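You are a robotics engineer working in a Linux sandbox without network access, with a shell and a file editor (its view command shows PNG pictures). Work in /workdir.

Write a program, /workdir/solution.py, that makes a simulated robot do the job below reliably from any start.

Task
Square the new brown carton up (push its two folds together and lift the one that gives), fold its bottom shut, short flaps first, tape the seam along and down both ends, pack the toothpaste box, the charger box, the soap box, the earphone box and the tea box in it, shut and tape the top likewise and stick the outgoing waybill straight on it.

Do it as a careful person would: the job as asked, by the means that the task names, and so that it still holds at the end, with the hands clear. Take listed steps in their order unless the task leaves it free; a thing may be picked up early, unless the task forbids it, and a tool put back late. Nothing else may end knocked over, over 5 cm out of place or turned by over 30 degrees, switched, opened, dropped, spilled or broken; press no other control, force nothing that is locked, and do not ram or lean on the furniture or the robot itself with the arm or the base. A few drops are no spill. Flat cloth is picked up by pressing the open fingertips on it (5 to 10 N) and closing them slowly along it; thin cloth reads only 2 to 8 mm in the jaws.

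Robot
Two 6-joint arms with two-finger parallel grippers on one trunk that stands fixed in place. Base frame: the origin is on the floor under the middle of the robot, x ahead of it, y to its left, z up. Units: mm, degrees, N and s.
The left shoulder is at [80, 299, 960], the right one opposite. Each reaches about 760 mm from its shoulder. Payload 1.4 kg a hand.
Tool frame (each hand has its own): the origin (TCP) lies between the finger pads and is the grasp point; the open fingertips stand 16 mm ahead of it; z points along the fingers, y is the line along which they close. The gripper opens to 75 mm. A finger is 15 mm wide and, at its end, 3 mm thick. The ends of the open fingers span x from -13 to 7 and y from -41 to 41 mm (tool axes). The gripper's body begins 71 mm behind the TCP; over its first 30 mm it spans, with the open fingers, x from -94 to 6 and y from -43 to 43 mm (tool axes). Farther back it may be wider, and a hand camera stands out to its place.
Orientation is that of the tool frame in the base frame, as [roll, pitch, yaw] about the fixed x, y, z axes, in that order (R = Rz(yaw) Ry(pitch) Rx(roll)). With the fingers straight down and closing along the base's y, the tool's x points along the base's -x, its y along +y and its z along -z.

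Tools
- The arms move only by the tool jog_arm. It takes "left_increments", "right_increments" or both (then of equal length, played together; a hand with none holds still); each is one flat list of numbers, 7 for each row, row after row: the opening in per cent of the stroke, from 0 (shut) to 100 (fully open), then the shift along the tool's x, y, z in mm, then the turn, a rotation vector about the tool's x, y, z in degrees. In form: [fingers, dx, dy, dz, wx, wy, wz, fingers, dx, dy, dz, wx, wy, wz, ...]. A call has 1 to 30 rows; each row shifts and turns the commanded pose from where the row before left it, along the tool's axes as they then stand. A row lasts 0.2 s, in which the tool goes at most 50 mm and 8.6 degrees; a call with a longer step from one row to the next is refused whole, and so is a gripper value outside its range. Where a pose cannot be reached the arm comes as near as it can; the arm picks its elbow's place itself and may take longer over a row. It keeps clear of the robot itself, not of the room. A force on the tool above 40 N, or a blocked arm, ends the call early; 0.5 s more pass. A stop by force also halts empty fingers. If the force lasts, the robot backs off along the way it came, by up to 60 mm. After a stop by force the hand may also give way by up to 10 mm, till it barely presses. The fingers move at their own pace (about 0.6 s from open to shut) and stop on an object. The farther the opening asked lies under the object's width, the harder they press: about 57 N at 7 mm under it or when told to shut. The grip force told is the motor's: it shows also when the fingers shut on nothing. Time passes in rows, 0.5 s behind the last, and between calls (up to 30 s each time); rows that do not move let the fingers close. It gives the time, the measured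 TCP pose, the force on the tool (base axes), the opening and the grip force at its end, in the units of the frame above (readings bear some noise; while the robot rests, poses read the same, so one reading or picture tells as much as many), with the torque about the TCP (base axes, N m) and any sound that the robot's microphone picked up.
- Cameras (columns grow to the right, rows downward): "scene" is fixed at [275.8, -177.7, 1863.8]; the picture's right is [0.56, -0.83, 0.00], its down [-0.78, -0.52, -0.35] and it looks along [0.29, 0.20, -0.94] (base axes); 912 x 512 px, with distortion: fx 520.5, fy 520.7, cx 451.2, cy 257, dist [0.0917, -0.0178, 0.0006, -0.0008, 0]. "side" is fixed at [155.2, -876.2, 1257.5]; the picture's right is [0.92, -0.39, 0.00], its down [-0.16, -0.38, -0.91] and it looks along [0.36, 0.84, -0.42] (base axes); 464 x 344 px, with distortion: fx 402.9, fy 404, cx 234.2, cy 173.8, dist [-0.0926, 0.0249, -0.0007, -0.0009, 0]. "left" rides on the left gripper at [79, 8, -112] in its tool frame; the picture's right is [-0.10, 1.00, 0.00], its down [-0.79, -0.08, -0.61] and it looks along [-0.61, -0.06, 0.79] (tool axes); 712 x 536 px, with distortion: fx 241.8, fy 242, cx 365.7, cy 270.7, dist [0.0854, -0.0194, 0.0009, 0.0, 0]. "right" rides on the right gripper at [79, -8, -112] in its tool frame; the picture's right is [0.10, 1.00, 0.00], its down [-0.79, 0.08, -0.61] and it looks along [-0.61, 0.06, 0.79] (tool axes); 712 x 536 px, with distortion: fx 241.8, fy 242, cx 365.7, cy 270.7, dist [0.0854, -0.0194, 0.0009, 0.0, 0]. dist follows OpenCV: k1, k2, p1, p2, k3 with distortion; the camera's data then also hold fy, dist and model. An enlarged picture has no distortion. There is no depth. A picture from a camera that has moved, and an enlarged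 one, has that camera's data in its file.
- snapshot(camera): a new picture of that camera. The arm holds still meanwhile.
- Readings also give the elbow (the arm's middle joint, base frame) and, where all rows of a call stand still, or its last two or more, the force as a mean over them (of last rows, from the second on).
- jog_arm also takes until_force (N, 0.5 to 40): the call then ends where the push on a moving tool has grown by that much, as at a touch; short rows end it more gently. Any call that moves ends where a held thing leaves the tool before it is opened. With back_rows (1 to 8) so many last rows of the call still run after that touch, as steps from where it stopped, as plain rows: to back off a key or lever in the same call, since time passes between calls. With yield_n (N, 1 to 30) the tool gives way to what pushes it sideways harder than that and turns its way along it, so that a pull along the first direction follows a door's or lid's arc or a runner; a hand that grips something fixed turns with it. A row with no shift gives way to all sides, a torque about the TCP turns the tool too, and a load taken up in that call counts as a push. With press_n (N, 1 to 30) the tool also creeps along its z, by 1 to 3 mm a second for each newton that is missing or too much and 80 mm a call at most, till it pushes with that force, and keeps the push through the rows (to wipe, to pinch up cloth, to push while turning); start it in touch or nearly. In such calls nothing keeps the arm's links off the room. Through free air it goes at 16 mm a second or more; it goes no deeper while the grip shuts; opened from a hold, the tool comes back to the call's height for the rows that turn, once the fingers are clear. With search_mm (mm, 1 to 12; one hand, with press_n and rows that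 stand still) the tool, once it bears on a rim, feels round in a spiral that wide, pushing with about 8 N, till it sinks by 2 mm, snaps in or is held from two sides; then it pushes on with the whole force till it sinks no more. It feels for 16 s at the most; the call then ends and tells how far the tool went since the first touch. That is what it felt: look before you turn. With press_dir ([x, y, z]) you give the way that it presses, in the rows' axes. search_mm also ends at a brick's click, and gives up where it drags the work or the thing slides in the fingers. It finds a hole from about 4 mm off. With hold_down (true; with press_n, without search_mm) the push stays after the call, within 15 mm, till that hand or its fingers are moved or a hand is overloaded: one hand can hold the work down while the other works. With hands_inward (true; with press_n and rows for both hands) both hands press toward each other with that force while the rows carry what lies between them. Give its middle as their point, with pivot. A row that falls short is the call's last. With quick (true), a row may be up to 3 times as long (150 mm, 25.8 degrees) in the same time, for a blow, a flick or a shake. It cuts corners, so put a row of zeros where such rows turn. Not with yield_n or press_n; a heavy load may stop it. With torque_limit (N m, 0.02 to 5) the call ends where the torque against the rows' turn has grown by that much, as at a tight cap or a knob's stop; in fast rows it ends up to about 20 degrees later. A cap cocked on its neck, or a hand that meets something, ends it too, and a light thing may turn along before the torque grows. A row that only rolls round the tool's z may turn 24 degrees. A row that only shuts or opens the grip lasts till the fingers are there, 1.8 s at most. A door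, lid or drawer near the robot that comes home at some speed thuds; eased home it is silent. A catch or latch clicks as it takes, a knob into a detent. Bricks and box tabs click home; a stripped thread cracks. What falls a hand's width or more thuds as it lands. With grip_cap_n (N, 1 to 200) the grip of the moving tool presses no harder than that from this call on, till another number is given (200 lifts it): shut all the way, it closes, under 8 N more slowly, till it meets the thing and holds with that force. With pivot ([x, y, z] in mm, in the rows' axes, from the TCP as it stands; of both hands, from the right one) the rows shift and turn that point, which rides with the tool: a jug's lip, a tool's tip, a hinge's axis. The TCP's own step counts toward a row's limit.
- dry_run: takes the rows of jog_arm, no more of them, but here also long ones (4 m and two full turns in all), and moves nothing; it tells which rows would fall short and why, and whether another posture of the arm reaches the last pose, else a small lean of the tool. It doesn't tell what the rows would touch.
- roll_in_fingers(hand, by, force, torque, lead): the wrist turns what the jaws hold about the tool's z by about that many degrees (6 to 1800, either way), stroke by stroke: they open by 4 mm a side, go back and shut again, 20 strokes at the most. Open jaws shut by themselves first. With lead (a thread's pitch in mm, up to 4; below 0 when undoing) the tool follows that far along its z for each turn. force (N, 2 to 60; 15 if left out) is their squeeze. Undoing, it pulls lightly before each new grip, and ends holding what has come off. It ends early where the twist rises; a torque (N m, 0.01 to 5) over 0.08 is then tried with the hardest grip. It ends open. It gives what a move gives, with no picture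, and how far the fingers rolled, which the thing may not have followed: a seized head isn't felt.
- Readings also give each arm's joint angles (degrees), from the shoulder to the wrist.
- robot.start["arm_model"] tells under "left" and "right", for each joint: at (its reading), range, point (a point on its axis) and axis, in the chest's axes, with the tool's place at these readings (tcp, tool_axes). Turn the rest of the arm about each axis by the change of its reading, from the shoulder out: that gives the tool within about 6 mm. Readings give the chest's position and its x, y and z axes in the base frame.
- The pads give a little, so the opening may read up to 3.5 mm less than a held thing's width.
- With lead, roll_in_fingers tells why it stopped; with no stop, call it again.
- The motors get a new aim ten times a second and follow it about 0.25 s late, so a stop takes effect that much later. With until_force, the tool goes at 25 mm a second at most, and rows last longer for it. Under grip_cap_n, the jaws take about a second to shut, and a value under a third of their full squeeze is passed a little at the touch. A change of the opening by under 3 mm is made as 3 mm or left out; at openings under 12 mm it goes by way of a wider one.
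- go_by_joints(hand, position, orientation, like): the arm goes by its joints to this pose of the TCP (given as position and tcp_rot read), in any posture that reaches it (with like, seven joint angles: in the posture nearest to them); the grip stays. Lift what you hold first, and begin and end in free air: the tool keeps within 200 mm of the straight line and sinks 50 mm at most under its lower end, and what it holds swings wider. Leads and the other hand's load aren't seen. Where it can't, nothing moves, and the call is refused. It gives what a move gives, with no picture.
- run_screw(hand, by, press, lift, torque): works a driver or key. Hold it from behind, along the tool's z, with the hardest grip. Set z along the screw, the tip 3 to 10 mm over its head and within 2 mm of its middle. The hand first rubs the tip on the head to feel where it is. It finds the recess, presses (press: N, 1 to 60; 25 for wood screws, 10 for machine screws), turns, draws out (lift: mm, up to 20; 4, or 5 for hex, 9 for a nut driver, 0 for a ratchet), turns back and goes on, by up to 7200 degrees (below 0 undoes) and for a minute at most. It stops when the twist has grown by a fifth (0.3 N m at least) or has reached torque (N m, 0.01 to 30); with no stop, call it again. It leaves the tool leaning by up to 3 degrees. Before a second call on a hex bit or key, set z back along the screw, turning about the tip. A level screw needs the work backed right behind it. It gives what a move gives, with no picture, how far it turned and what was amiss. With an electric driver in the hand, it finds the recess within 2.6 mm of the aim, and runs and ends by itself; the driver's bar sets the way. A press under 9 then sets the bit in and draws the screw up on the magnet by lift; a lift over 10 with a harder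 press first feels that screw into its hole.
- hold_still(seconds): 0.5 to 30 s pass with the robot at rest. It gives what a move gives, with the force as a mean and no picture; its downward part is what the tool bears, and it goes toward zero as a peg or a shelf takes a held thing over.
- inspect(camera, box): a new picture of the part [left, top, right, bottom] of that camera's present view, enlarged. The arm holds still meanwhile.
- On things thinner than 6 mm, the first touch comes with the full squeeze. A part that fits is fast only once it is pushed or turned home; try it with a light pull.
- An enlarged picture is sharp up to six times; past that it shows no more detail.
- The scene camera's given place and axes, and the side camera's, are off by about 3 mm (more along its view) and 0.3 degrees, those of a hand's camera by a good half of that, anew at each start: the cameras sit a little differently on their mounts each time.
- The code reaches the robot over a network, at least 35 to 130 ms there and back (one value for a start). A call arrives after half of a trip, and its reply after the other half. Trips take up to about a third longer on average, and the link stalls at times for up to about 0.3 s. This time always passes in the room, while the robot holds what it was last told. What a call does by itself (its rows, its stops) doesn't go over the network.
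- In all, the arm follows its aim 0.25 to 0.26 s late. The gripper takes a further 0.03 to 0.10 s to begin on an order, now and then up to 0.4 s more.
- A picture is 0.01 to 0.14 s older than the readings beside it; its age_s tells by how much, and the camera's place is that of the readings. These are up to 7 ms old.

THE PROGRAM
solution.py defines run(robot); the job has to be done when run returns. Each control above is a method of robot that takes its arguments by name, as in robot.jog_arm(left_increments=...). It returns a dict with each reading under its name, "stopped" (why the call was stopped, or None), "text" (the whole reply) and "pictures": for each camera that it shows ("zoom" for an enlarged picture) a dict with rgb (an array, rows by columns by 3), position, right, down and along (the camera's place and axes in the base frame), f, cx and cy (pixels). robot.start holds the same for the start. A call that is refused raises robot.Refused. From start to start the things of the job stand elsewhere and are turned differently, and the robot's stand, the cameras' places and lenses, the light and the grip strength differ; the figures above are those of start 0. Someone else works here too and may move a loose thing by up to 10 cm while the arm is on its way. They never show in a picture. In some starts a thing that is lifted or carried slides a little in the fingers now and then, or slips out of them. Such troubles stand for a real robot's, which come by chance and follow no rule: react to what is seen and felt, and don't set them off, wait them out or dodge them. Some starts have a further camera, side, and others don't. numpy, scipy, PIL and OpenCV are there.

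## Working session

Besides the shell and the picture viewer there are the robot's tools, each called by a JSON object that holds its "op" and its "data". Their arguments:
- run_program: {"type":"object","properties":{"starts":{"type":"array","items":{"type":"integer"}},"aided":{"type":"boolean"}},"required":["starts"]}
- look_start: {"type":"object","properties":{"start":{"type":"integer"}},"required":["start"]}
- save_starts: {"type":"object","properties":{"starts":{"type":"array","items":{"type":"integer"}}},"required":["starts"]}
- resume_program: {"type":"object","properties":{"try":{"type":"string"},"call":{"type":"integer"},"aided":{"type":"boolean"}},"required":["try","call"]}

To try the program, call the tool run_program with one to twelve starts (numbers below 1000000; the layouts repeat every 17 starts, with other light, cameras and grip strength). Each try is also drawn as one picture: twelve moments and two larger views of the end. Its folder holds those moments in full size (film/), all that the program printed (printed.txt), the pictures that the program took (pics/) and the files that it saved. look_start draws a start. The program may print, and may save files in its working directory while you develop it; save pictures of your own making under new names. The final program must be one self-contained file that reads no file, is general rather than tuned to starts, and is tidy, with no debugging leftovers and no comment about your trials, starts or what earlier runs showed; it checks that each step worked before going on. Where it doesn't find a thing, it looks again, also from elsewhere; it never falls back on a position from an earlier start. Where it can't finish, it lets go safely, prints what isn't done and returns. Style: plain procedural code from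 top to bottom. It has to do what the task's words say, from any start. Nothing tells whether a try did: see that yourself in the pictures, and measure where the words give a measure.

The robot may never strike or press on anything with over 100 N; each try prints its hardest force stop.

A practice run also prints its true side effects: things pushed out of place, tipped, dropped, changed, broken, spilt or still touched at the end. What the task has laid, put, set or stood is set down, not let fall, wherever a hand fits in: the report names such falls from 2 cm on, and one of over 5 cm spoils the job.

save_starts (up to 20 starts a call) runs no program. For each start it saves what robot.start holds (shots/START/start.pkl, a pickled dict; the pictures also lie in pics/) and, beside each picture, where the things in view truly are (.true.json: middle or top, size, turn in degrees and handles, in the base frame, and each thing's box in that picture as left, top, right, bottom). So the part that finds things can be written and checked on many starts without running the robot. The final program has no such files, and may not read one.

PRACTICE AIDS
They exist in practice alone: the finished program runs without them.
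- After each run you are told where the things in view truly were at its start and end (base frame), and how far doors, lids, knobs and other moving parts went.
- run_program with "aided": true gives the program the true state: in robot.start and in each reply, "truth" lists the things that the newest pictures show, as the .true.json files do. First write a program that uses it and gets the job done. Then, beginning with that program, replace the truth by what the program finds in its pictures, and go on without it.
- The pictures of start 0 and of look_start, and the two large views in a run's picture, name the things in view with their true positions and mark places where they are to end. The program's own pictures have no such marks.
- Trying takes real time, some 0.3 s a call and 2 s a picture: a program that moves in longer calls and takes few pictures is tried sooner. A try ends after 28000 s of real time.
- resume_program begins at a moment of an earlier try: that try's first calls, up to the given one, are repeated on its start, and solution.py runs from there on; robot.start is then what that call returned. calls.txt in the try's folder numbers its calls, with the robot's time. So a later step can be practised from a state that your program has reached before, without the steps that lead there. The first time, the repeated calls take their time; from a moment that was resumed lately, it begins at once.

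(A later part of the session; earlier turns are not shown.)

{"op": "resume_program", "data": {"try": "065_start9", "call": 366, "aided": true}}

```text
start 9: the program ran to its end; ended at 505 s after 29 calls; force stops 0; side effects: send gun is still touched; picture: runs/066_start9/film.png
truly, at the start (base frame, mm): new brown carton middle [302.0, 110.0, 752.0], turned -77.0 degrees; toothpaste box middle [207.0, 385.0, 767.0], turned 70.0 degrees; new brown carton inside top [259.0, 100.0, 828.0], turned -77.0 degrees; charger box middle [523.0, 171.0, 767.0], turned -101.0 degrees; soap box middle [308.0, 459.0, 765.0], turned -104.0 degrees; earphone box middle [311.0, 332.0, 764.0], turned 179.0 degrees; tea box middle [420.0, 348.0, 770.0], turned 105.0 degrees; outgoing waybill middle [217.0, -445.0, 825.0], turned -86.0 degrees; new brown carton back bottom flap middle [249.0, -56.0, 761.0], turned to 0.0 degrees (shut 90.0, open 0.0); new brown carton back wall middle [335.0, -36.0, 761.0], turned to 178.0 degrees (shut 90.0, open 0.0); new brown carton right bottom flap middle [260.0, -89.0, 754.0], turned to -0.0 degrees (shut 90.0, open 0.0); new brown carton right wall middle [343.0, -71.0, 754.0], turned to 2.0 degrees (shut 90.0, open 0.0); new brown carton back top flap middle [422.0, -17.0, 761.0], turned to 0.0 degrees (shut 90.0, open 0.0); new brown carton front bottom flap middle [216.0, 90.0, 752.0], turned to 0.0 degrees (shut 90.0, open 0.0); new brown carton right top flap middle [426.0, -52.0, 754.0], turned to -0.0 degrees (shut 90.0, open 0.0); new brown carton left bottom flap middle [212.0, 126.0, 758.0], turned to 0.0 degrees (shut 90.0, open 0.0)
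truly, at the end (base frame, mm): new brown carton middle [343.0, -61.0, 876.0], turned -65.0 degrees; toothpaste box middle [207.0, 385.0, 767.0], turned 70.0 degrees; new brown carton inside top [413.0, -29.0, 921.0], turned -65.0 degrees; charger box middle [523.0, 171.0, 767.0], turned -101.0 degrees; soap box middle [308.0, 459.0, 765.0], turned -104.0 degrees; earphone box middle [311.0, 332.0, 764.0], turned 179.0 degrees; tea box middle [420.0, 348.0, 770.0], turned 105.0 degrees; outgoing waybill middle [217.0, -445.0, 825.0], turned -86.0 degrees; blue tape gun middle [321.0, 152.0, 1021.0], turned -62.0 degrees; new brown carton left bottom flap middle [382.0, 35.0, 918.0], turned to 97.9 degrees (shut 90.0, open 0.0); new brown carton left wall middle [367.0, 70.0, 876.0], turned to 87.9 degrees (shut 90.0, open 0.0); new brown carton front bottom flap middle [378.0, -45.0, 927.0], turned to 90.5 degrees (shut 90.0, open 0.0); new brown carton back bottom flap middle [450.0, -17.0, 927.0], turned to 90.3 degrees (shut 90.0, open 0.0); new brown carton left top flap middle [367.0, 70.0, 792.0], turned to 1.1 degrees (shut 90.0, open 0.0); new brown carton back wall middle [485.0, -1.0, 876.0], turned to 92.1 degrees (shut 90.0, open 0.0); new brown carton right bottom flap middle [446.0, -97.0, 922.0], turned to 92.3 degrees (shut 90.0, open 0.0)
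truly, parts that move: new brown carton back bottom flap turns from 90 (shut) to 0 (open) degrees: 0 at the start, 0 to 90.4 on the way, 90.3 at the end; new brown carton back wall turns from 90 (shut) to 0 (open) degrees: 178 at the start, 92.1 to 178 on the way, 92.1 at the end; new brown carton right bottom flap turns from 90 (shut) to 0 (open) degrees: -0 at the start, -0 to 92.7 on the way, 92.3 at the end; new brown carton right wall turns from 90 (shut) to 0 (open) degrees: 2 at the start, 2 to 2 on the way, 2 at the end; new brown carton back top flap turns from 90 (shut) to 0 (open) degrees: 0 at the start, 0 to 0 on the way, 0 at the end; new brown carton front bottom flap turns from 90 (shut) to 0 (open) degrees: 0 at the start, 0 to 90.6 on the way, 90.5 at the end; new brown carton right top flap turns from 90 (shut) to 0 (open) degrees: -0 at the start, -0 to -0 on the way, -0 at the end; new brown carton left bottom flap turns from 90 (shut) to 0 (open) degrees: 0 at the start, 0 to 98 on the way, 97.9 at the end
123 -56 48 0 0 -> [124.   6. -59.] tilt 48 F [ 4. -3. -6.] [-0.  -0.3  0. ] c [-8. -0.  0.]
123 -56 42 0 0 -> [123.   5. -57.] tilt 42 F [ 6. -3. -4.] [ 0.  -0.2 -0. ] c [-9.  0.  0.]
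123 -56 36 0 0 -> [124.   6. -57.] tilt 36 F [ 6. -4. -4.] [ 0.  -0.2 -0. ] c [-10.   0.   0.]
123 -56 30 0 0 -> [123.   7. -56.] tilt 30 F [ 4. -2. -4.] [ 0.  -0.2 -0. ] c [-15.   1.   0.] heard: snap
123 -56 24 0 0 -> [125.   6. -55.] tilt 24 F [ 4. -3. -5.] [-0.  -0.2  0. ] c [-22.   1.   0.]
123 -56 18 0 0 -> [126.   5. -55.] tilt 17 F [ 8. -5. -3.] [ 0.1 -0.2 -0.1] c [-29.   0.   0.]
130 -56 25 0 0 -> [126.   6. -58.] tilt 25 F [-9.  4. -4.] [ 0.1 -0.2  0.1] c [-29.   0.   0.]
145 -56 25 0 0 -> [144.   4. -55.] tilt 25 F [-8.  5. -4.] [-0.  -0.3  0.1] c [-29.   0.   0.]
165 -56 25 0 0 -> [164.   5. -53.] tilt 25 F [-5.  2. -8.] [-0.1 -0.3  0. ] c [-29.   0.   0.]
saved state at 504.4
```

```bash
cd /workdir; ls; ls runs/066_start9; cat solution.py; cat src/j_tape.py
```

```text
an1.py
an10.py
an11.py
an12.py
an13.py
an2.py
an3.py
an4.py
an5.py
an6.py
an7.py
an8.py
an9.py
build.py
cn.py
dev
mont.py
pics
runs
shots
solution.py
src
start0
t1.py
t10.py
t11.py
t12.py
t13.py
t2.py
t3.py
t4.py
t5.py
t6.py
t7.py
t8.py
t9.py
view
a_scene.png
b_scene.png
calls.txt
film
film.png
pics
printed.txt
solution.py
state.pkl
import sys; sys.path.insert(0,'/workdir/dev')
from aid import *
def run(robot):
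    restore(robot,'065_start9/state');grip,stand=STATE['gun'];C=STATE['carton']['pose']
    def roll(s, z, tilt, inward=0, down=0, gain=0.7):
        force = C[:3, :3] @ [inward, 0, -down]
        follow(8, 3, right=(gun_at(s, z, tilt) @ grip, force))
        trim('right', unit(force) if force.any() else None, gain)
        G=inv(C) @ where('right');p = xf(G, ARM['right']['point'])-LID*Z;g=(G@inv(grip))[:3,0];h=list(STATE['heard']);STATE['heard'].clear()
        r=STATE['reply'];F=C[:3,:3].T@r['right_contact_force'];M=C[:3,:3].T@r['right_wrist_torque']
        b=true_carton()
        print(round(s),round(z),tilt,inward,down,'->',p.round(),'tilt %.0f'%np.degrees(np.arctan2(-g[0],-g[2])),'F',F.round(),M.round(1),'c',(C[:3,:3].T@(b['pose'][:3,3]-[402,-4,875])).round(),*h)
        return p[0],p[2]
    def pic(n):shots(n,xf(C,[120,0,50]),110,('scene',))
    for t in(48,42,36,30,24,18):roll(123,-56,t,0,0,0.4)
    pic('a')
    for s,z in((130,-56),(145,-56),(165,-56)):roll(s,z,25,0,0,0.4)
    pic('b');save()


# ---------------------------------------------------------------- taping

ROLLER = np.array([230.0, -34, 28])
TAPE_WAY = [(-150, -50, 0), (-125, 0, 0), (-100, 12, 3), (0, 12, 25), (60, 12, 38), (110, 12, 50), (126, -10, 54), (126, -55, 54), (126, -55, 36)]


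def gun_grip(slant, reverse):
    """On the handle, as near to the roll as the fingers' sloping backs allow."""
    along = 42 if reverse else min(42, 23 + slant)
    return pose([along, 0, 25 if reverse else 30], rot(Y, -slant) @ lean(spin=180 * reverse))


def carrying_grip(*places):
    slants = range(40, 0, -5)
    scores = rate('right', [[up @ T @ gun_grip(slant, False) for T in places for up in (np.eye(4), shift(z=85))] for slant in slants],
                  surroundings('gun'), 60)
    return gun_grip(choose('take the gun', slants, np.minimum(scores, 12)), False)


def gun_at(s, z, tilt):
    """The gun with its roller at s along the seam and z over the lid, its handle tilted forward from upright."""
    return STATE['carton']['pose'] @ placed([s, 5, z + LID], rot(Y, tilt) @ np.array([-Z, -X, Y]).T, ROLLER)


def gun_stand():
    """A free place where the gun can be put with one grip and taken with the reverse one, which taping needs."""
    site = work_site()
    box = [block([*site[:2], TABLE], site[2], [LENGTH + 50, WIDTH + 50, 10])]
    places = [pose([x, y, TABLE], rot(Z, yaw)) for x in range(220, 561, 20) for y in range(-480, -139, 20)
              for yaw in (*range(-110, -39, 10), *range(40, 111, 10))]
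    grips = [carrying_grip(THINGS['gun']), gun_grip(0, True), gun_grip(20, True)]
    scores = np.minimum(20, rate('right', [[up @ T @ grip for grip in grips for up in (np.eye(4), shift(z=85))] for T in places], surroundings('gun'), 60))
    for k in np.flatnonzero(scores > -2):
        blocks = bulk('gun', places[k])
        x, y, _ = corners(blocks).reshape(-1, 3).T
        others = box + bulk('feeder', THINGS['feeder'])
        scores[k] = min(scores[k], apart(blocks, others), x.min() - STATE['front'] + 20, y.min() - THINGS['feeder'][1, 3] + 80)
        scores[k] += 0.1 * min(apart(blocks, box), 60)
    return choose('turn the gun', places, scores)


def move_gun(goal):
    grip = pick('right', 'gun', lambda: carrying_grip(THINGS['gun'], goal), 90)
    put('right', 'gun', goal, grip)


def take_gun():
    """Takes the gun in the reverse grip, after turning it on the table if it lies so that this cannot be done."""
    def score(slant):
        grip = gun_grip(slant, True)
        return min(rate('right', [[THINGS['gun'] @ grip]], surroundings('gun'), 60)[0] + 15,
                   rate('right', [[gun_at(*at) @ grip for at in TAPE_WAY]], ROOM + STATE['walls'], 22)[0])

    slants = (0, 5, 10, 15, 20, 25)
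    if max(map(score, slants)) < 0:
        move_gun(gun_stand())
    stand = THINGS['gun']
    grip = pick('right', 'gun', lambda: gun_grip(choose('hold the gun', slants, list(map(score, slants))), True), 90)
    ARM['right']['point'] = xf(inv(grip), ROLLER)
    return grip, stand


def hold_seam():
    """Presses both long flaps shut with the left hand's open fingers."""
    C = STATE['carton']['pose']

    def above(tilt, height):
        return C @ placed([45, 0, LID + 5 + height], lean(180, tilt), TIP)

    tilts = (30, 35, 40, 45)
    tilt = choose('hold the seam', tilts, rate('left', [[above(t, 0), above(t, 60)] for t in tilts], surroundings('carton'), 55) + np.array(tilts) / 2)
    travel('left', above(tilt, 60), surroundings(), 70)
    settle('left')
    if carton_moved():
        return hold_seam()
    follow(8, left=[(above(tilt, 30), -8 * Z), (above(tilt, 0), -18 * Z)])
    STATE['carton'] = with_folds(STATE['carton'], (2, 3), 90)
    report('held')


def make_way(grip):
    """Takes the left arm to where the right one stays clear of it for the rest of the seam."""
    other = as_obstacle('right', posture('right', np.array([gun_at(*at) @ grip for at in TAPE_WAY[3:]])), 22, ARM['right']['held'])
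    places = [pose([x, y, z], lean(heading([x - 60, y - 300]), tilt)) for x in range(200, 521, 40) for y in range(260, 441, 30)
              for z in (950, 1020, 1090, 1160) for tilt in (0, 30, 60)]
    travel('left', choose('make way', places, rate('left', [[T] for T in places], surroundings(), 0, None, other)), surroundings(), 0)


def lay_tape(grip):
    """Rolls the tape up the right end, along the seam and down the left end, and cuts it."""
    C = STATE['carton']['pose']

    def roll(s, z, tilt, inward=0, down=0, gain=0.7):
        force = C[:3, :3] @ [inward, 0, -down]
        follow(8, 3, right=(gun_at(s, z, tilt) @ grip, force))
        trim('right', unit(force) if force.any() else None, gain)
        s, side, z = xf(inv(C) @ where('right'), ARM['right']['point'])
        print('  roll', np.round([s, side, z - LID]), tilt, ARM['right']['trim'].round(1), *STATE['heard']); STATE['heard'].clear()
        return s, z - LID

    travel('right', gun_at(-165, -50, 0) @ grip, surroundings())
    settle('right')
    roll(-140, -50, 0)
    roll(-125, -50, 0, 2)
    wall = roll(-123, -50, 0, 5)[0]
    for z, push in ((-32, 5), (-14, 4), (0, 2.5), (8, 2), (14, 2), (20, 2), (26, 2)):
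        s, height = roll(wall, z, 0, push, gain=0.5)
        if s > wall + 7:
            break
    s = max(s, wall + 20)
    roll(s, height, 2, gain=0)
    roll(s + 3, 15, 3, down=4, gain=0.5)
    top = roll(s + 6, 15, 4, down=8, gain=0.5)[1]
    for s in np.arange(s + 26, -29, 22):
        top = roll(s, top, (s + 115) / 5, down=8)[1]
    report('first part')
    follow(10, left=[ARM['left']['aim'], shift(z=70) @ ARM['left']['aim']])
    make_way(grip)
    for s in np.linspace(s, 95, 6)[1:]:
        top = roll(s, top, (s + 115) / 4.3, down=8)[1]
    report('second part')
    return roll, top
```

```bash
cd /workdir; cat src/a_base.py src/b_arm.py
```

```text
"""Squares up a carton, tapes its bottom, packs five boxes, tapes its top and labels it.

Units are mm, degrees and N. A pose is a 4 x 4 matrix in the base frame.
"""
import cv2
import numpy as np
from scipy.optimize import least_squares
from scipy.spatial.transform import Rotation

HANDS = ('left', 'right')
SIDE = {'left': 1.0, 'right': -1.0}
X, Y, Z = np.eye(3)
STATE = {}
ARM = {}


# ---------------------------------------------------------------- geometry

def rot(axis, degrees):
    a = np.asarray(axis, float) / np.linalg.norm(axis)
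    k = np.array([[0, -a[2], a[1]], [a[2], 0, -a[0]], [-a[1], a[0], 0]])
    return np.eye(3) + sin(degrees) * k + (1 - cos(degrees)) * k @ k


def sin(degrees):
    return np.sin(np.radians(degrees))


def cos(degrees):
    return np.cos(np.radians(degrees))


def wrap(degrees, period=360):
    return (degrees + period / 2) % period - period / 2


def heading(vector):
    return np.degrees(np.arctan2(vector[1], vector[0]))


def unit(vector):
    return vector / (np.linalg.norm(vector, axis=-1, keepdims=True) + 1e-12)


def pose(position, turn=np.eye(3)):
    T = np.eye(4)
    T[:3, :3], T[:3, 3] = turn, position
    return T


def shift(x=0.0, y=0.0, z=0.0):
    return pose([x, y, z])


def inv(T):
    return pose(-T[:3, :3].T @ T[:3, 3], T[:3, :3].T)


def xf(T, points):
    return np.asarray(points) @ T[:3, :3].T + T[:3, 3]


def to_vector(R):
    return np.degrees(Rotation.from_matrix(R).as_rotvec())


def from_vector(w):
    return Rotation.from_rotvec(np.radians(w)).as_matrix()


def axes(z, y):
    """The rotation with this z axis whose y axis lies as near to y as it can."""
    z = unit(np.asarray(z, float))
    y = unit(y - z * (y @ z))
    return np.array([np.cross(y, z), y, z]).T


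def lean(towards=0.0, tilt=0.0, spin=0.0):
    """Fingers tilted from straight down towards a heading, then spun about their own axis."""
    return rot(Z, towards) @ rot(Y, -tilt) @ np.diag([-1.0, 1, -1]) @ rot(Z, spin)


def placed(point, turn, at):
    """The pose with this rotation that brings its own point `at` to `point`."""
    return pose(np.asarray(point, float) - turn @ at, turn)


def blend(A, B, t, at=np.zeros(3)):
    turn = A[:3, :3] @ from_vector(to_vector(A[:3, :3].T @ B[:3, :3]) * t)
    return placed(xf(A, at) * (1 - t) + xf(B, at) * t, turn, at)


def rows_between(A, B, step, turn):
    angle = np.degrees(np.arccos(np.clip((np.sum(A[:3, :3] * B[:3, :3]) - 1) / 2, -1, 1)))
    return max(np.linalg.norm(B[:3, 3] - A[:3, 3]) / step, angle / turn)


def block(middle, yaw, size):
    """An obstacle: its middle, its axes and its half sizes."""
    return np.array(middle, float), rot(Z, yaw), np.array(size) / 2


def fail(why):
    raise RuntimeError(why)


# ---------------------------------------------------------------- the arms' model

LOW = np.array([-148.0, -88, 28, -88, 2, -118])
HIGH = np.array([173.0, 118, 170, 88, 178, 118])
UPRIGHT = np.array([0.0, 0, 90, 0, 90, 0])
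STIFFNESS = np.radians([80.0, 80, 80, 10, 10, 10])      # N m per degree
FRICTION = np.array([0.22, 0.78, 0.62, 0.72, 0.5, 0.4])  # degrees by which a joint trails
TIP = np.array([-3.0, 0, 16])


def joint_lines(hand):
    s, y = SIDE[hand], 300 * SIDE[hand]
    points = np.array([[60, y, 960], [80, y, 960], [80, y, 1224], [325, y, 1284], [399, y, 1284], [434.3, y, 1284]])
    lines = np.array([[0, 0, -s], [0, 1, 0], [0, 1, 0], [0, 1, 0], [0, 0, s], [-s, 0, 0]])
    cross = np.array([np.cross(a, np.eye(3)).T for a in lines])
    return points, lines, cross, pose([565.3, y, 1240], rot(Y, 90))


JOINTS = {hand: joint_lines(hand) for hand in HANDS}


def links(hand, q):
    """How each link has moved from the upright posture, and the tool's pose; q may be many."""
    points, _, cross, tool = JOINTS[hand]
    t = np.radians(np.asarray(q) - UPRIGHT)[..., None, None]
    M = np.zeros(t.shape[:-2] + (4, 4))
    M[..., :3, :3] = np.eye(3) + np.sin(t) * cross + (1 - np.cos(t)) * (cross @ cross)
    M[..., :3, 3] = points - (M[..., :3, :3] @ points[:, :, None])[..., 0]
    M[..., 3, 3] = 1
    for j in range(1, 6):
        M[..., j, :, :] = M[..., j - 1, :, :] @ M[..., j, :, :]
    return M, M[..., 5, :, :] @ tool


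def levers(hand, q):
    """The tool's pose, and a point on each joint's axis and its direction."""
    points, lines = JOINTS[hand][:2]
    M, T = links(hand, q)
    return T, (M[:, :3, :3] @ points[:, :, None])[..., 0] + M[:, :3, 3], (M[:, :3, :3] @ lines[:, :, None])[..., 0]


def torques(hand, q, loads):
    """Joint torques with which points of the tool exert these forces."""
    T, points, lines = levers(hand, q)
    return sum((np.sum(lines * np.cross(xf(T, at) - points, force), 1) / 1000 for force, at in loads), np.zeros(6))


def tool_pose(hand, q, errors=None):
    """Where the tool truly is at these joint readings, given the arm's calibrated errors."""
    errors = ARM[hand]['errors'] if errors is None else errors
    T, _, lines = levers(hand, q + errors[:6])
    return pose(T[:3, 3], from_vector(errors[6:9] @ lines[3:]) @ T[:3, :3])


def posture(hand, T):
    """The joint angles at which an ideal arm has its tool at T; T may be many. Out of reach, the elbow is straight."""
    side, R = SIDE[hand], T[..., :3, :3]
    x, y, z = np.moveaxis(T[..., :3, 3] + R @ [-44, 0, -166.3] - [60, 300 * side, 960], -1, 0)
    swing = np.arctan2(y, x)[..., None]
    ahead = np.cos(swing) * R[..., 0, :] + np.sin(swing) * R[..., 1, :]
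    across = np.cos(swing) * R[..., 1, :] - np.sin(swing) * R[..., 0, :]
    pitch = wrap(np.degrees(np.arctan2(-R[..., 2, 2], ahead[..., 2])) - 45) + 45
    out, up = np.hypot(x, y) - 20 - 74 * cos(pitch), z + 74 * sin(pitch)
    bend = np.degrees(np.arccos(np.clip((out ** 2 + up ** 2 - 264 ** 2 - 252.24 ** 2) / (2 * 264 * 252.24), -1, 1)))
    shoulder = np.degrees(np.arctan2(out, up) - np.arctan2(252.24 * sin(bend), 264 + 252.24 * cos(bend)))
    return np.stack([-side * np.degrees(swing[..., 0]), shoulder, bend + 13.76, pitch - shoulder - bend + 76.24,
                     90 + side * np.degrees(np.arcsin(np.clip(across[..., 2], -1, 1))),
                     -side * np.degrees(np.arctan2(across[..., 0], across[..., 1]))], -1)


def solve(hand, T):
    """The joint readings that truly bring the tool to T."""
    ideal = T
    for _ in range(3):
        q = posture(hand, ideal) - ARM[hand]['errors'][:6]
        ideal = pose(T[:3, 3], links(hand, q + ARM[hand]['errors'][:6])[1][:3, :3] @ tool_pose(hand, q)[:3, :3].T @ T[:3, :3])
    return q


def margin(q):
    """How far the joints stay from their limits; q may be many."""
    return np.minimum(q - LOW, HIGH - q).min(-1)


# ---------------------------------------------------------------- keeping clear

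def hand_balls(gap):
    """Balls (x, y, z, radius in the tool frame) that fill the fingers, the gripper, its camera and the wrist."""
    balls = [(x, y, z, 22) for x in (-74, -44, -14) for y in (-24, 24) for z in (-92, -116)]
    balls += [(79, 0, -118, 22), (50, 0, -122, 12), (20, 0, -126, 12), (-44, 0, -140, 38), (-44, 0, -170, 42)]
    for z in (12, 0, -14, -28, -44, -60):
        r = max(4, 1.5 + 0.13 * (16 - z))
        for x in np.arange(7 - r, r - 13 - 0.9 * (12 - z), -1.7 * r):
            balls += [(x, side * (gap / 2 + r - 2), z, r) for side in (-1, 1)]
    return np.array(balls, float)


def arm_balls(hand, q, gap, held=None):
    """For each posture the balls' middles, then their radii, and the leeway that the fingertips get."""
    M, T = links(hand, np.atleast_2d(q))
    tool = hand_balls(gap) if held is None else np.r_[hand_balls(gap), held]
    points = JOINTS[hand][0]
    parts = [(T, tool[:, :3]), (M[:, 2], np.linspace(points[2], points[3], 6)), (M[:, 1], np.linspace(points[1], points[2], 5)[2:4])]
    middles = np.concatenate([p @ F[:, :3, :3].transpose(0, 2, 1) + F[:, None, :3, 3] for F, p in parts], 1)
    leeway = np.zeros(middles.shape[1])
    leeway[:len(hand_balls(gap))] = np.clip(34 - 0.45 * (16 - hand_balls(gap)[:, 2]), 0, None)
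    return middles.astype('f4'), np.r_[tool[:, 3], np.full(8, 42.0)], leeway


def as_obstacle(hand, q, gap, held=None):
    middles, radii, _ = arm_balls(hand, q, gap, held)
    keep = (radii > 11) | (np.arange(len(radii)) % 5 == 0)
    return middles[:, keep].reshape(-1, 3), np.tile(np.maximum(radii[keep], 10), len(middles))


def clearance(hand, q, blocks, gap, held=None, other=None, working=False):
    """For each posture, how far the arm and what it holds stay from the blocks and the other arm."""
    middles, radii, leeway = arm_balls(hand, q, gap, held)
    far = np.full(middles.shape[:2], 1e3, 'f4')
    for middle, turn, half in blocks:
        x, y, z = np.abs((middles - np.float32(middle)) @ np.float32(turn)).transpose(2, 0, 1) - np.float32(half)[:, None, None]
        outside = np.sqrt(np.maximum(x, 0) ** 2 + np.maximum(y, 0) ** 2 + np.maximum(z, 0) ** 2)
        far = np.minimum(far, outside + np.minimum(np.maximum(np.maximum(x, y), z), 0))
    if other is not None:
        squares = (middles ** 2).sum(2)[..., None] - 2 * middles @ other[0].T + (other[0] ** 2).sum(1)
        far = np.minimum(far, (np.sqrt(np.maximum(squares, 0)) - other[1]).min(2) - 15)
    return (far - radii + leeway * working).min(1)


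def rate(hand, ways, blocks, gap, held=None, other=None):
    """For each way, a row of tool poses, the least of its joints' margin and its clearance."""
    q = posture(hand, np.array(ways))
    score = margin(q).min(1)
    for k in range(q.shape[1]):
        good = score > 0
        if good.any():
            score[good] = np.minimum(score[good], clearance(hand, q[good, k], blocks, gap, held, other, True))
    return score


def other_hand(hand):
    return HANDS[hand == 'left']


def other_arm(hand):
    other = other_hand(hand)
    return as_obstacle(other, joints(other), finger_gap(other), ARM[other]['held'])


def route(hand, start, end, blocks, gap, room=28):
    """Postures from start to end between which the joints can move evenly without touching anything."""
    other, held = other_arm(hand), ARM[hand]['held']
    weights = np.array([7, 7, 6, 4, 3, 1.5])

    def far(q):
        return clearance(hand, q, blocks, gap, held, other)

    def length(step):
        return np.linalg.norm(step * weights, axis=-1)

    def free(a, b):
        q = np.linspace(a, b, int(length(b - a) / 15) + 2)
        need = np.minimum(ends[0] + 0.08 * length(q - start), ends[1] + 0.08 * length(q - end)) - 3
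        return (far(q) >= np.minimum(room, need)).all()

    ends = far(np.array([start, end]))
    if free(start, end):
        return [start, end]
    chance = np.random.default_rng(1)
    t = chance.random((600, 1))
    vias = start * (1 - t) + end * t + chance.normal(size=(600, 6)) * chance.uniform(4, 35, (600, 1))
    vias = np.clip(vias, LOW + 5, HIGH - 5)
    vias = vias[far(vias) > room]
    outward, inward = [], []
    for via in vias[np.argsort(length(vias - start) + length(vias - end))][:200]:
        out, home = free(start, via), free(via, end)
        if out and home:
            return [start, via, end]
        outward += [via] * bool(out)
        inward += [via] * bool(home)
    for a in outward[:14]:
        for b in inward[:14]:
            if free(a, b):
                return [start, a, b, end]
    return route(hand, start, end, blocks, gap, room / 2) if room > 10 else fail(f'no clear way for the {hand} arm')


# ---------------------------------------------------------------- moving

def note(reply):
    if 'left_position' in reply:
        STATE['reply'] = reply
    STATE['heard'] += [line for line in reply.get('text', '').split('\n') if line.startswith('heard')]
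    return reply


def reading(hand):
    reply = STATE['reply']
    return pose(reply[hand + '_position'], Rotation.from_euler('xyz', reply[hand + '_tcp_rot'], degrees=True).as_matrix())


def joints(hand):
    return posture(hand, reading(hand))


def where(hand):
    return tool_pose(hand, joints(hand))


def finger_gap(hand):
    return STATE['reply'][hand + '_finger_gap']


def take_stock(hand):
    """Makes the place where the arm stands its aim, as the robot does after a stop."""
    ARM[hand].update(sent=reading(hand), q=joints(hand), aim=where(hand), force=np.zeros(3), way=np.zeros(6), trim=np.zeros(6))


def begin(robot):
    STATE.update({'robot': robot, 'heard': [], 'whole': {}, 'table colour': {}, 'scene error': np.zeros(6)})
    note(robot.start if 'left_position' in robot.start else robot.hold_still(seconds=0.5))
    for hand in HANDS:
        ARM[hand] = dict(errors=np.zeros(12), opening=100.0, point=TIP, weight=[], held=None)
        take_stock(hand)


def command(hand, q, force=np.zeros(3)):
    """The pose to ask of the soft arm so that it reaches q and exerts this force there."""
    arm = ARM[hand]
    arm['way'] = np.clip(arm['way'] + (q - arm['q']) / 0.15, -1, 1)
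    arm['q'], arm['force'] = q, force
    give = torques(hand, q, arm['weight'] + [(force, arm['point'])]) / STIFFNESS
    return links(hand, np.clip(q + give + FRICTION * arm['way'] + arm['trim'], LOW + 0.5, HIGH - 0.5))[1]


def send(tracks, openings=None, **options):
    """Plays rows of commanded poses, for one hand or both. Tells whether they all ran."""
    last = {hand: ARM[hand]['sent'] for hand in tracks}
    rows = []
    for k in range(len(next(iter(tracks.values())))):
        parts = int(max(rows_between(last[hand], tracks[hand][k], 49, 8.4) for hand in tracks)) + 1
        rows += [{hand: blend(last[hand], tracks[hand][k], (i + 1) / parts) for hand in tracks} for i in range(parts)]
        last = rows[-1]
    for hand, opening in (openings or {}).items():
        ARM[hand]['opening'] = float(opening)
    for first in range(0, len(rows), 30):
        increments = {hand + '_increments': [] for hand in tracks}
        for row in rows[first:first + 30]:
            for hand, T in row.items():
                step = inv(ARM[hand]['sent']) @ T
                increments[hand + '_increments'] += [ARM[hand]['opening'], *step[:3, 3].tolist(), *to_vector(step[:3, :3]).tolist()]
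                ARM[hand]['sent'] = T
        reply = note(STATE['robot'].jog_arm(**increments, **options))
        if reply['stopped'] or 'out of reach' in reply['text']:
            print('cut short:', reply['stopped'] or [line for line in reply['text'].split('\n') if 'out of reach' in line])
            for hand in tracks:
                take_stock(hand)
            return False
    return True


def follow(step=25, turn=6, openings=None, **ways):
    """Moves the hands together in straight lines through their stations: poses, or (pose, force to exert)."""
    ways = {hand: way if isinstance(way, list) else [way] for hand, way in ways.items()}
    tracks = {hand: [] for hand in ways}
    for k in range(max(map(len, ways.values()))):
        goals = {hand: way[min(k, len(way) - 1)] for hand, way in ways.items()}
        goals = {hand: goal if isinstance(goal, tuple) else (goal, np.zeros(3)) for hand, goal in goals.items()}
        rows = int(max(max(rows_between(ARM[hand]['aim'], T, step, turn), np.linalg.norm(force - ARM[hand]['force']) * 4 / step)
                       for hand, (T, force) in goals.items())) + 1
        for hand, (T, force) in goals.items():
            arm = ARM[hand]
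            before = arm['force']
            for t in np.arange(1, rows + 1) / rows:
                q = solve(hand, blend(arm['aim'], T, t, arm['point']))
                if margin(q) < -4:
                    for moved in ways:
                        take_stock(moved)
                    fail(f'the {hand} arm cannot reach {T[:3, 3].round()}')
                tracks[hand].append(command(hand, q, before * (1 - t) + np.asarray(force) * t))
            arm['aim'] = T
    return send(tracks, openings)


def travel(hand, T, blocks, opening=None):
    """Takes the hand to T through free air, by a way that keeps clear of the blocks and the other arm."""
    arm = ARM[hand]
    end = solve(hand, T)
    if margin(end) < -1:
        fail(f'the {hand} arm cannot reach {T[:3, 3].round()}')
    way = route(hand, arm['q'], end, blocks, max(finger_gap(hand), 0.75 * (opening or 0)))
    pace = (38, 6.5) if arm['held'] is None else (28, 5)
    track = []
    arm['trim'] = arm['trim'] * bool(arm['weight'])
    for a, b in zip(way, way[1:]):
        poses = links(hand, np.linspace(a, b, 21))[1]
        rows = int(20 * max(rows_between(A, B, *pace) for A, B in zip(poses, poses[1:]))) + 1
        track += [command(hand, q) for q in np.linspace(a, b, rows + 1)[1:]]
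    arm['aim'] = T
    return send({hand: track}, None if opening is None else {hand: opening})


def fingers(rows=3, **openings):
    return send({hand: [ARM[hand]['sent']] * rows for hand in openings}, openings)


def off_aim(hand):
    """How far the hand's working point stands from where it should."""
    arm = ARM[hand]
    return xf(where(hand), arm['point']) - xf(arm['aim'], arm['point'])


def trim(hand, against=None, gain=1.0):
    """Learns from the readings how far the arm stays off its aim, except along what it presses against."""
    arm = ARM[hand]
    free = arm['aim'] if against is None else pose(against * (off_aim(hand) @ against)) @ arm['aim']
    error = solve(hand, free) - joints(hand)
    arm['trim'] = np.clip(arm['trim'] + gain * error, -7, 7)
    return error


def settle(*hands, within=1.5):
    """Corrects the hands, in free air, until they stand where they should."""
    for _ in range(3):
        off = [hand for hand in hands if np.linalg.norm(off_aim(hand)) > within]
        if not off:
            return
        for hand in off:
            error = trim(hand)
            ARM[hand]['way'] = np.where(np.abs(error) > 0.12, np.sign(error), ARM[hand]['way'])
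        send({hand: [command(hand, ARM[hand]['q'], ARM[hand]['force'])] for hand in off})


def wait(seconds):
    note(STATE['robot'].hold_still(seconds=seconds))
```

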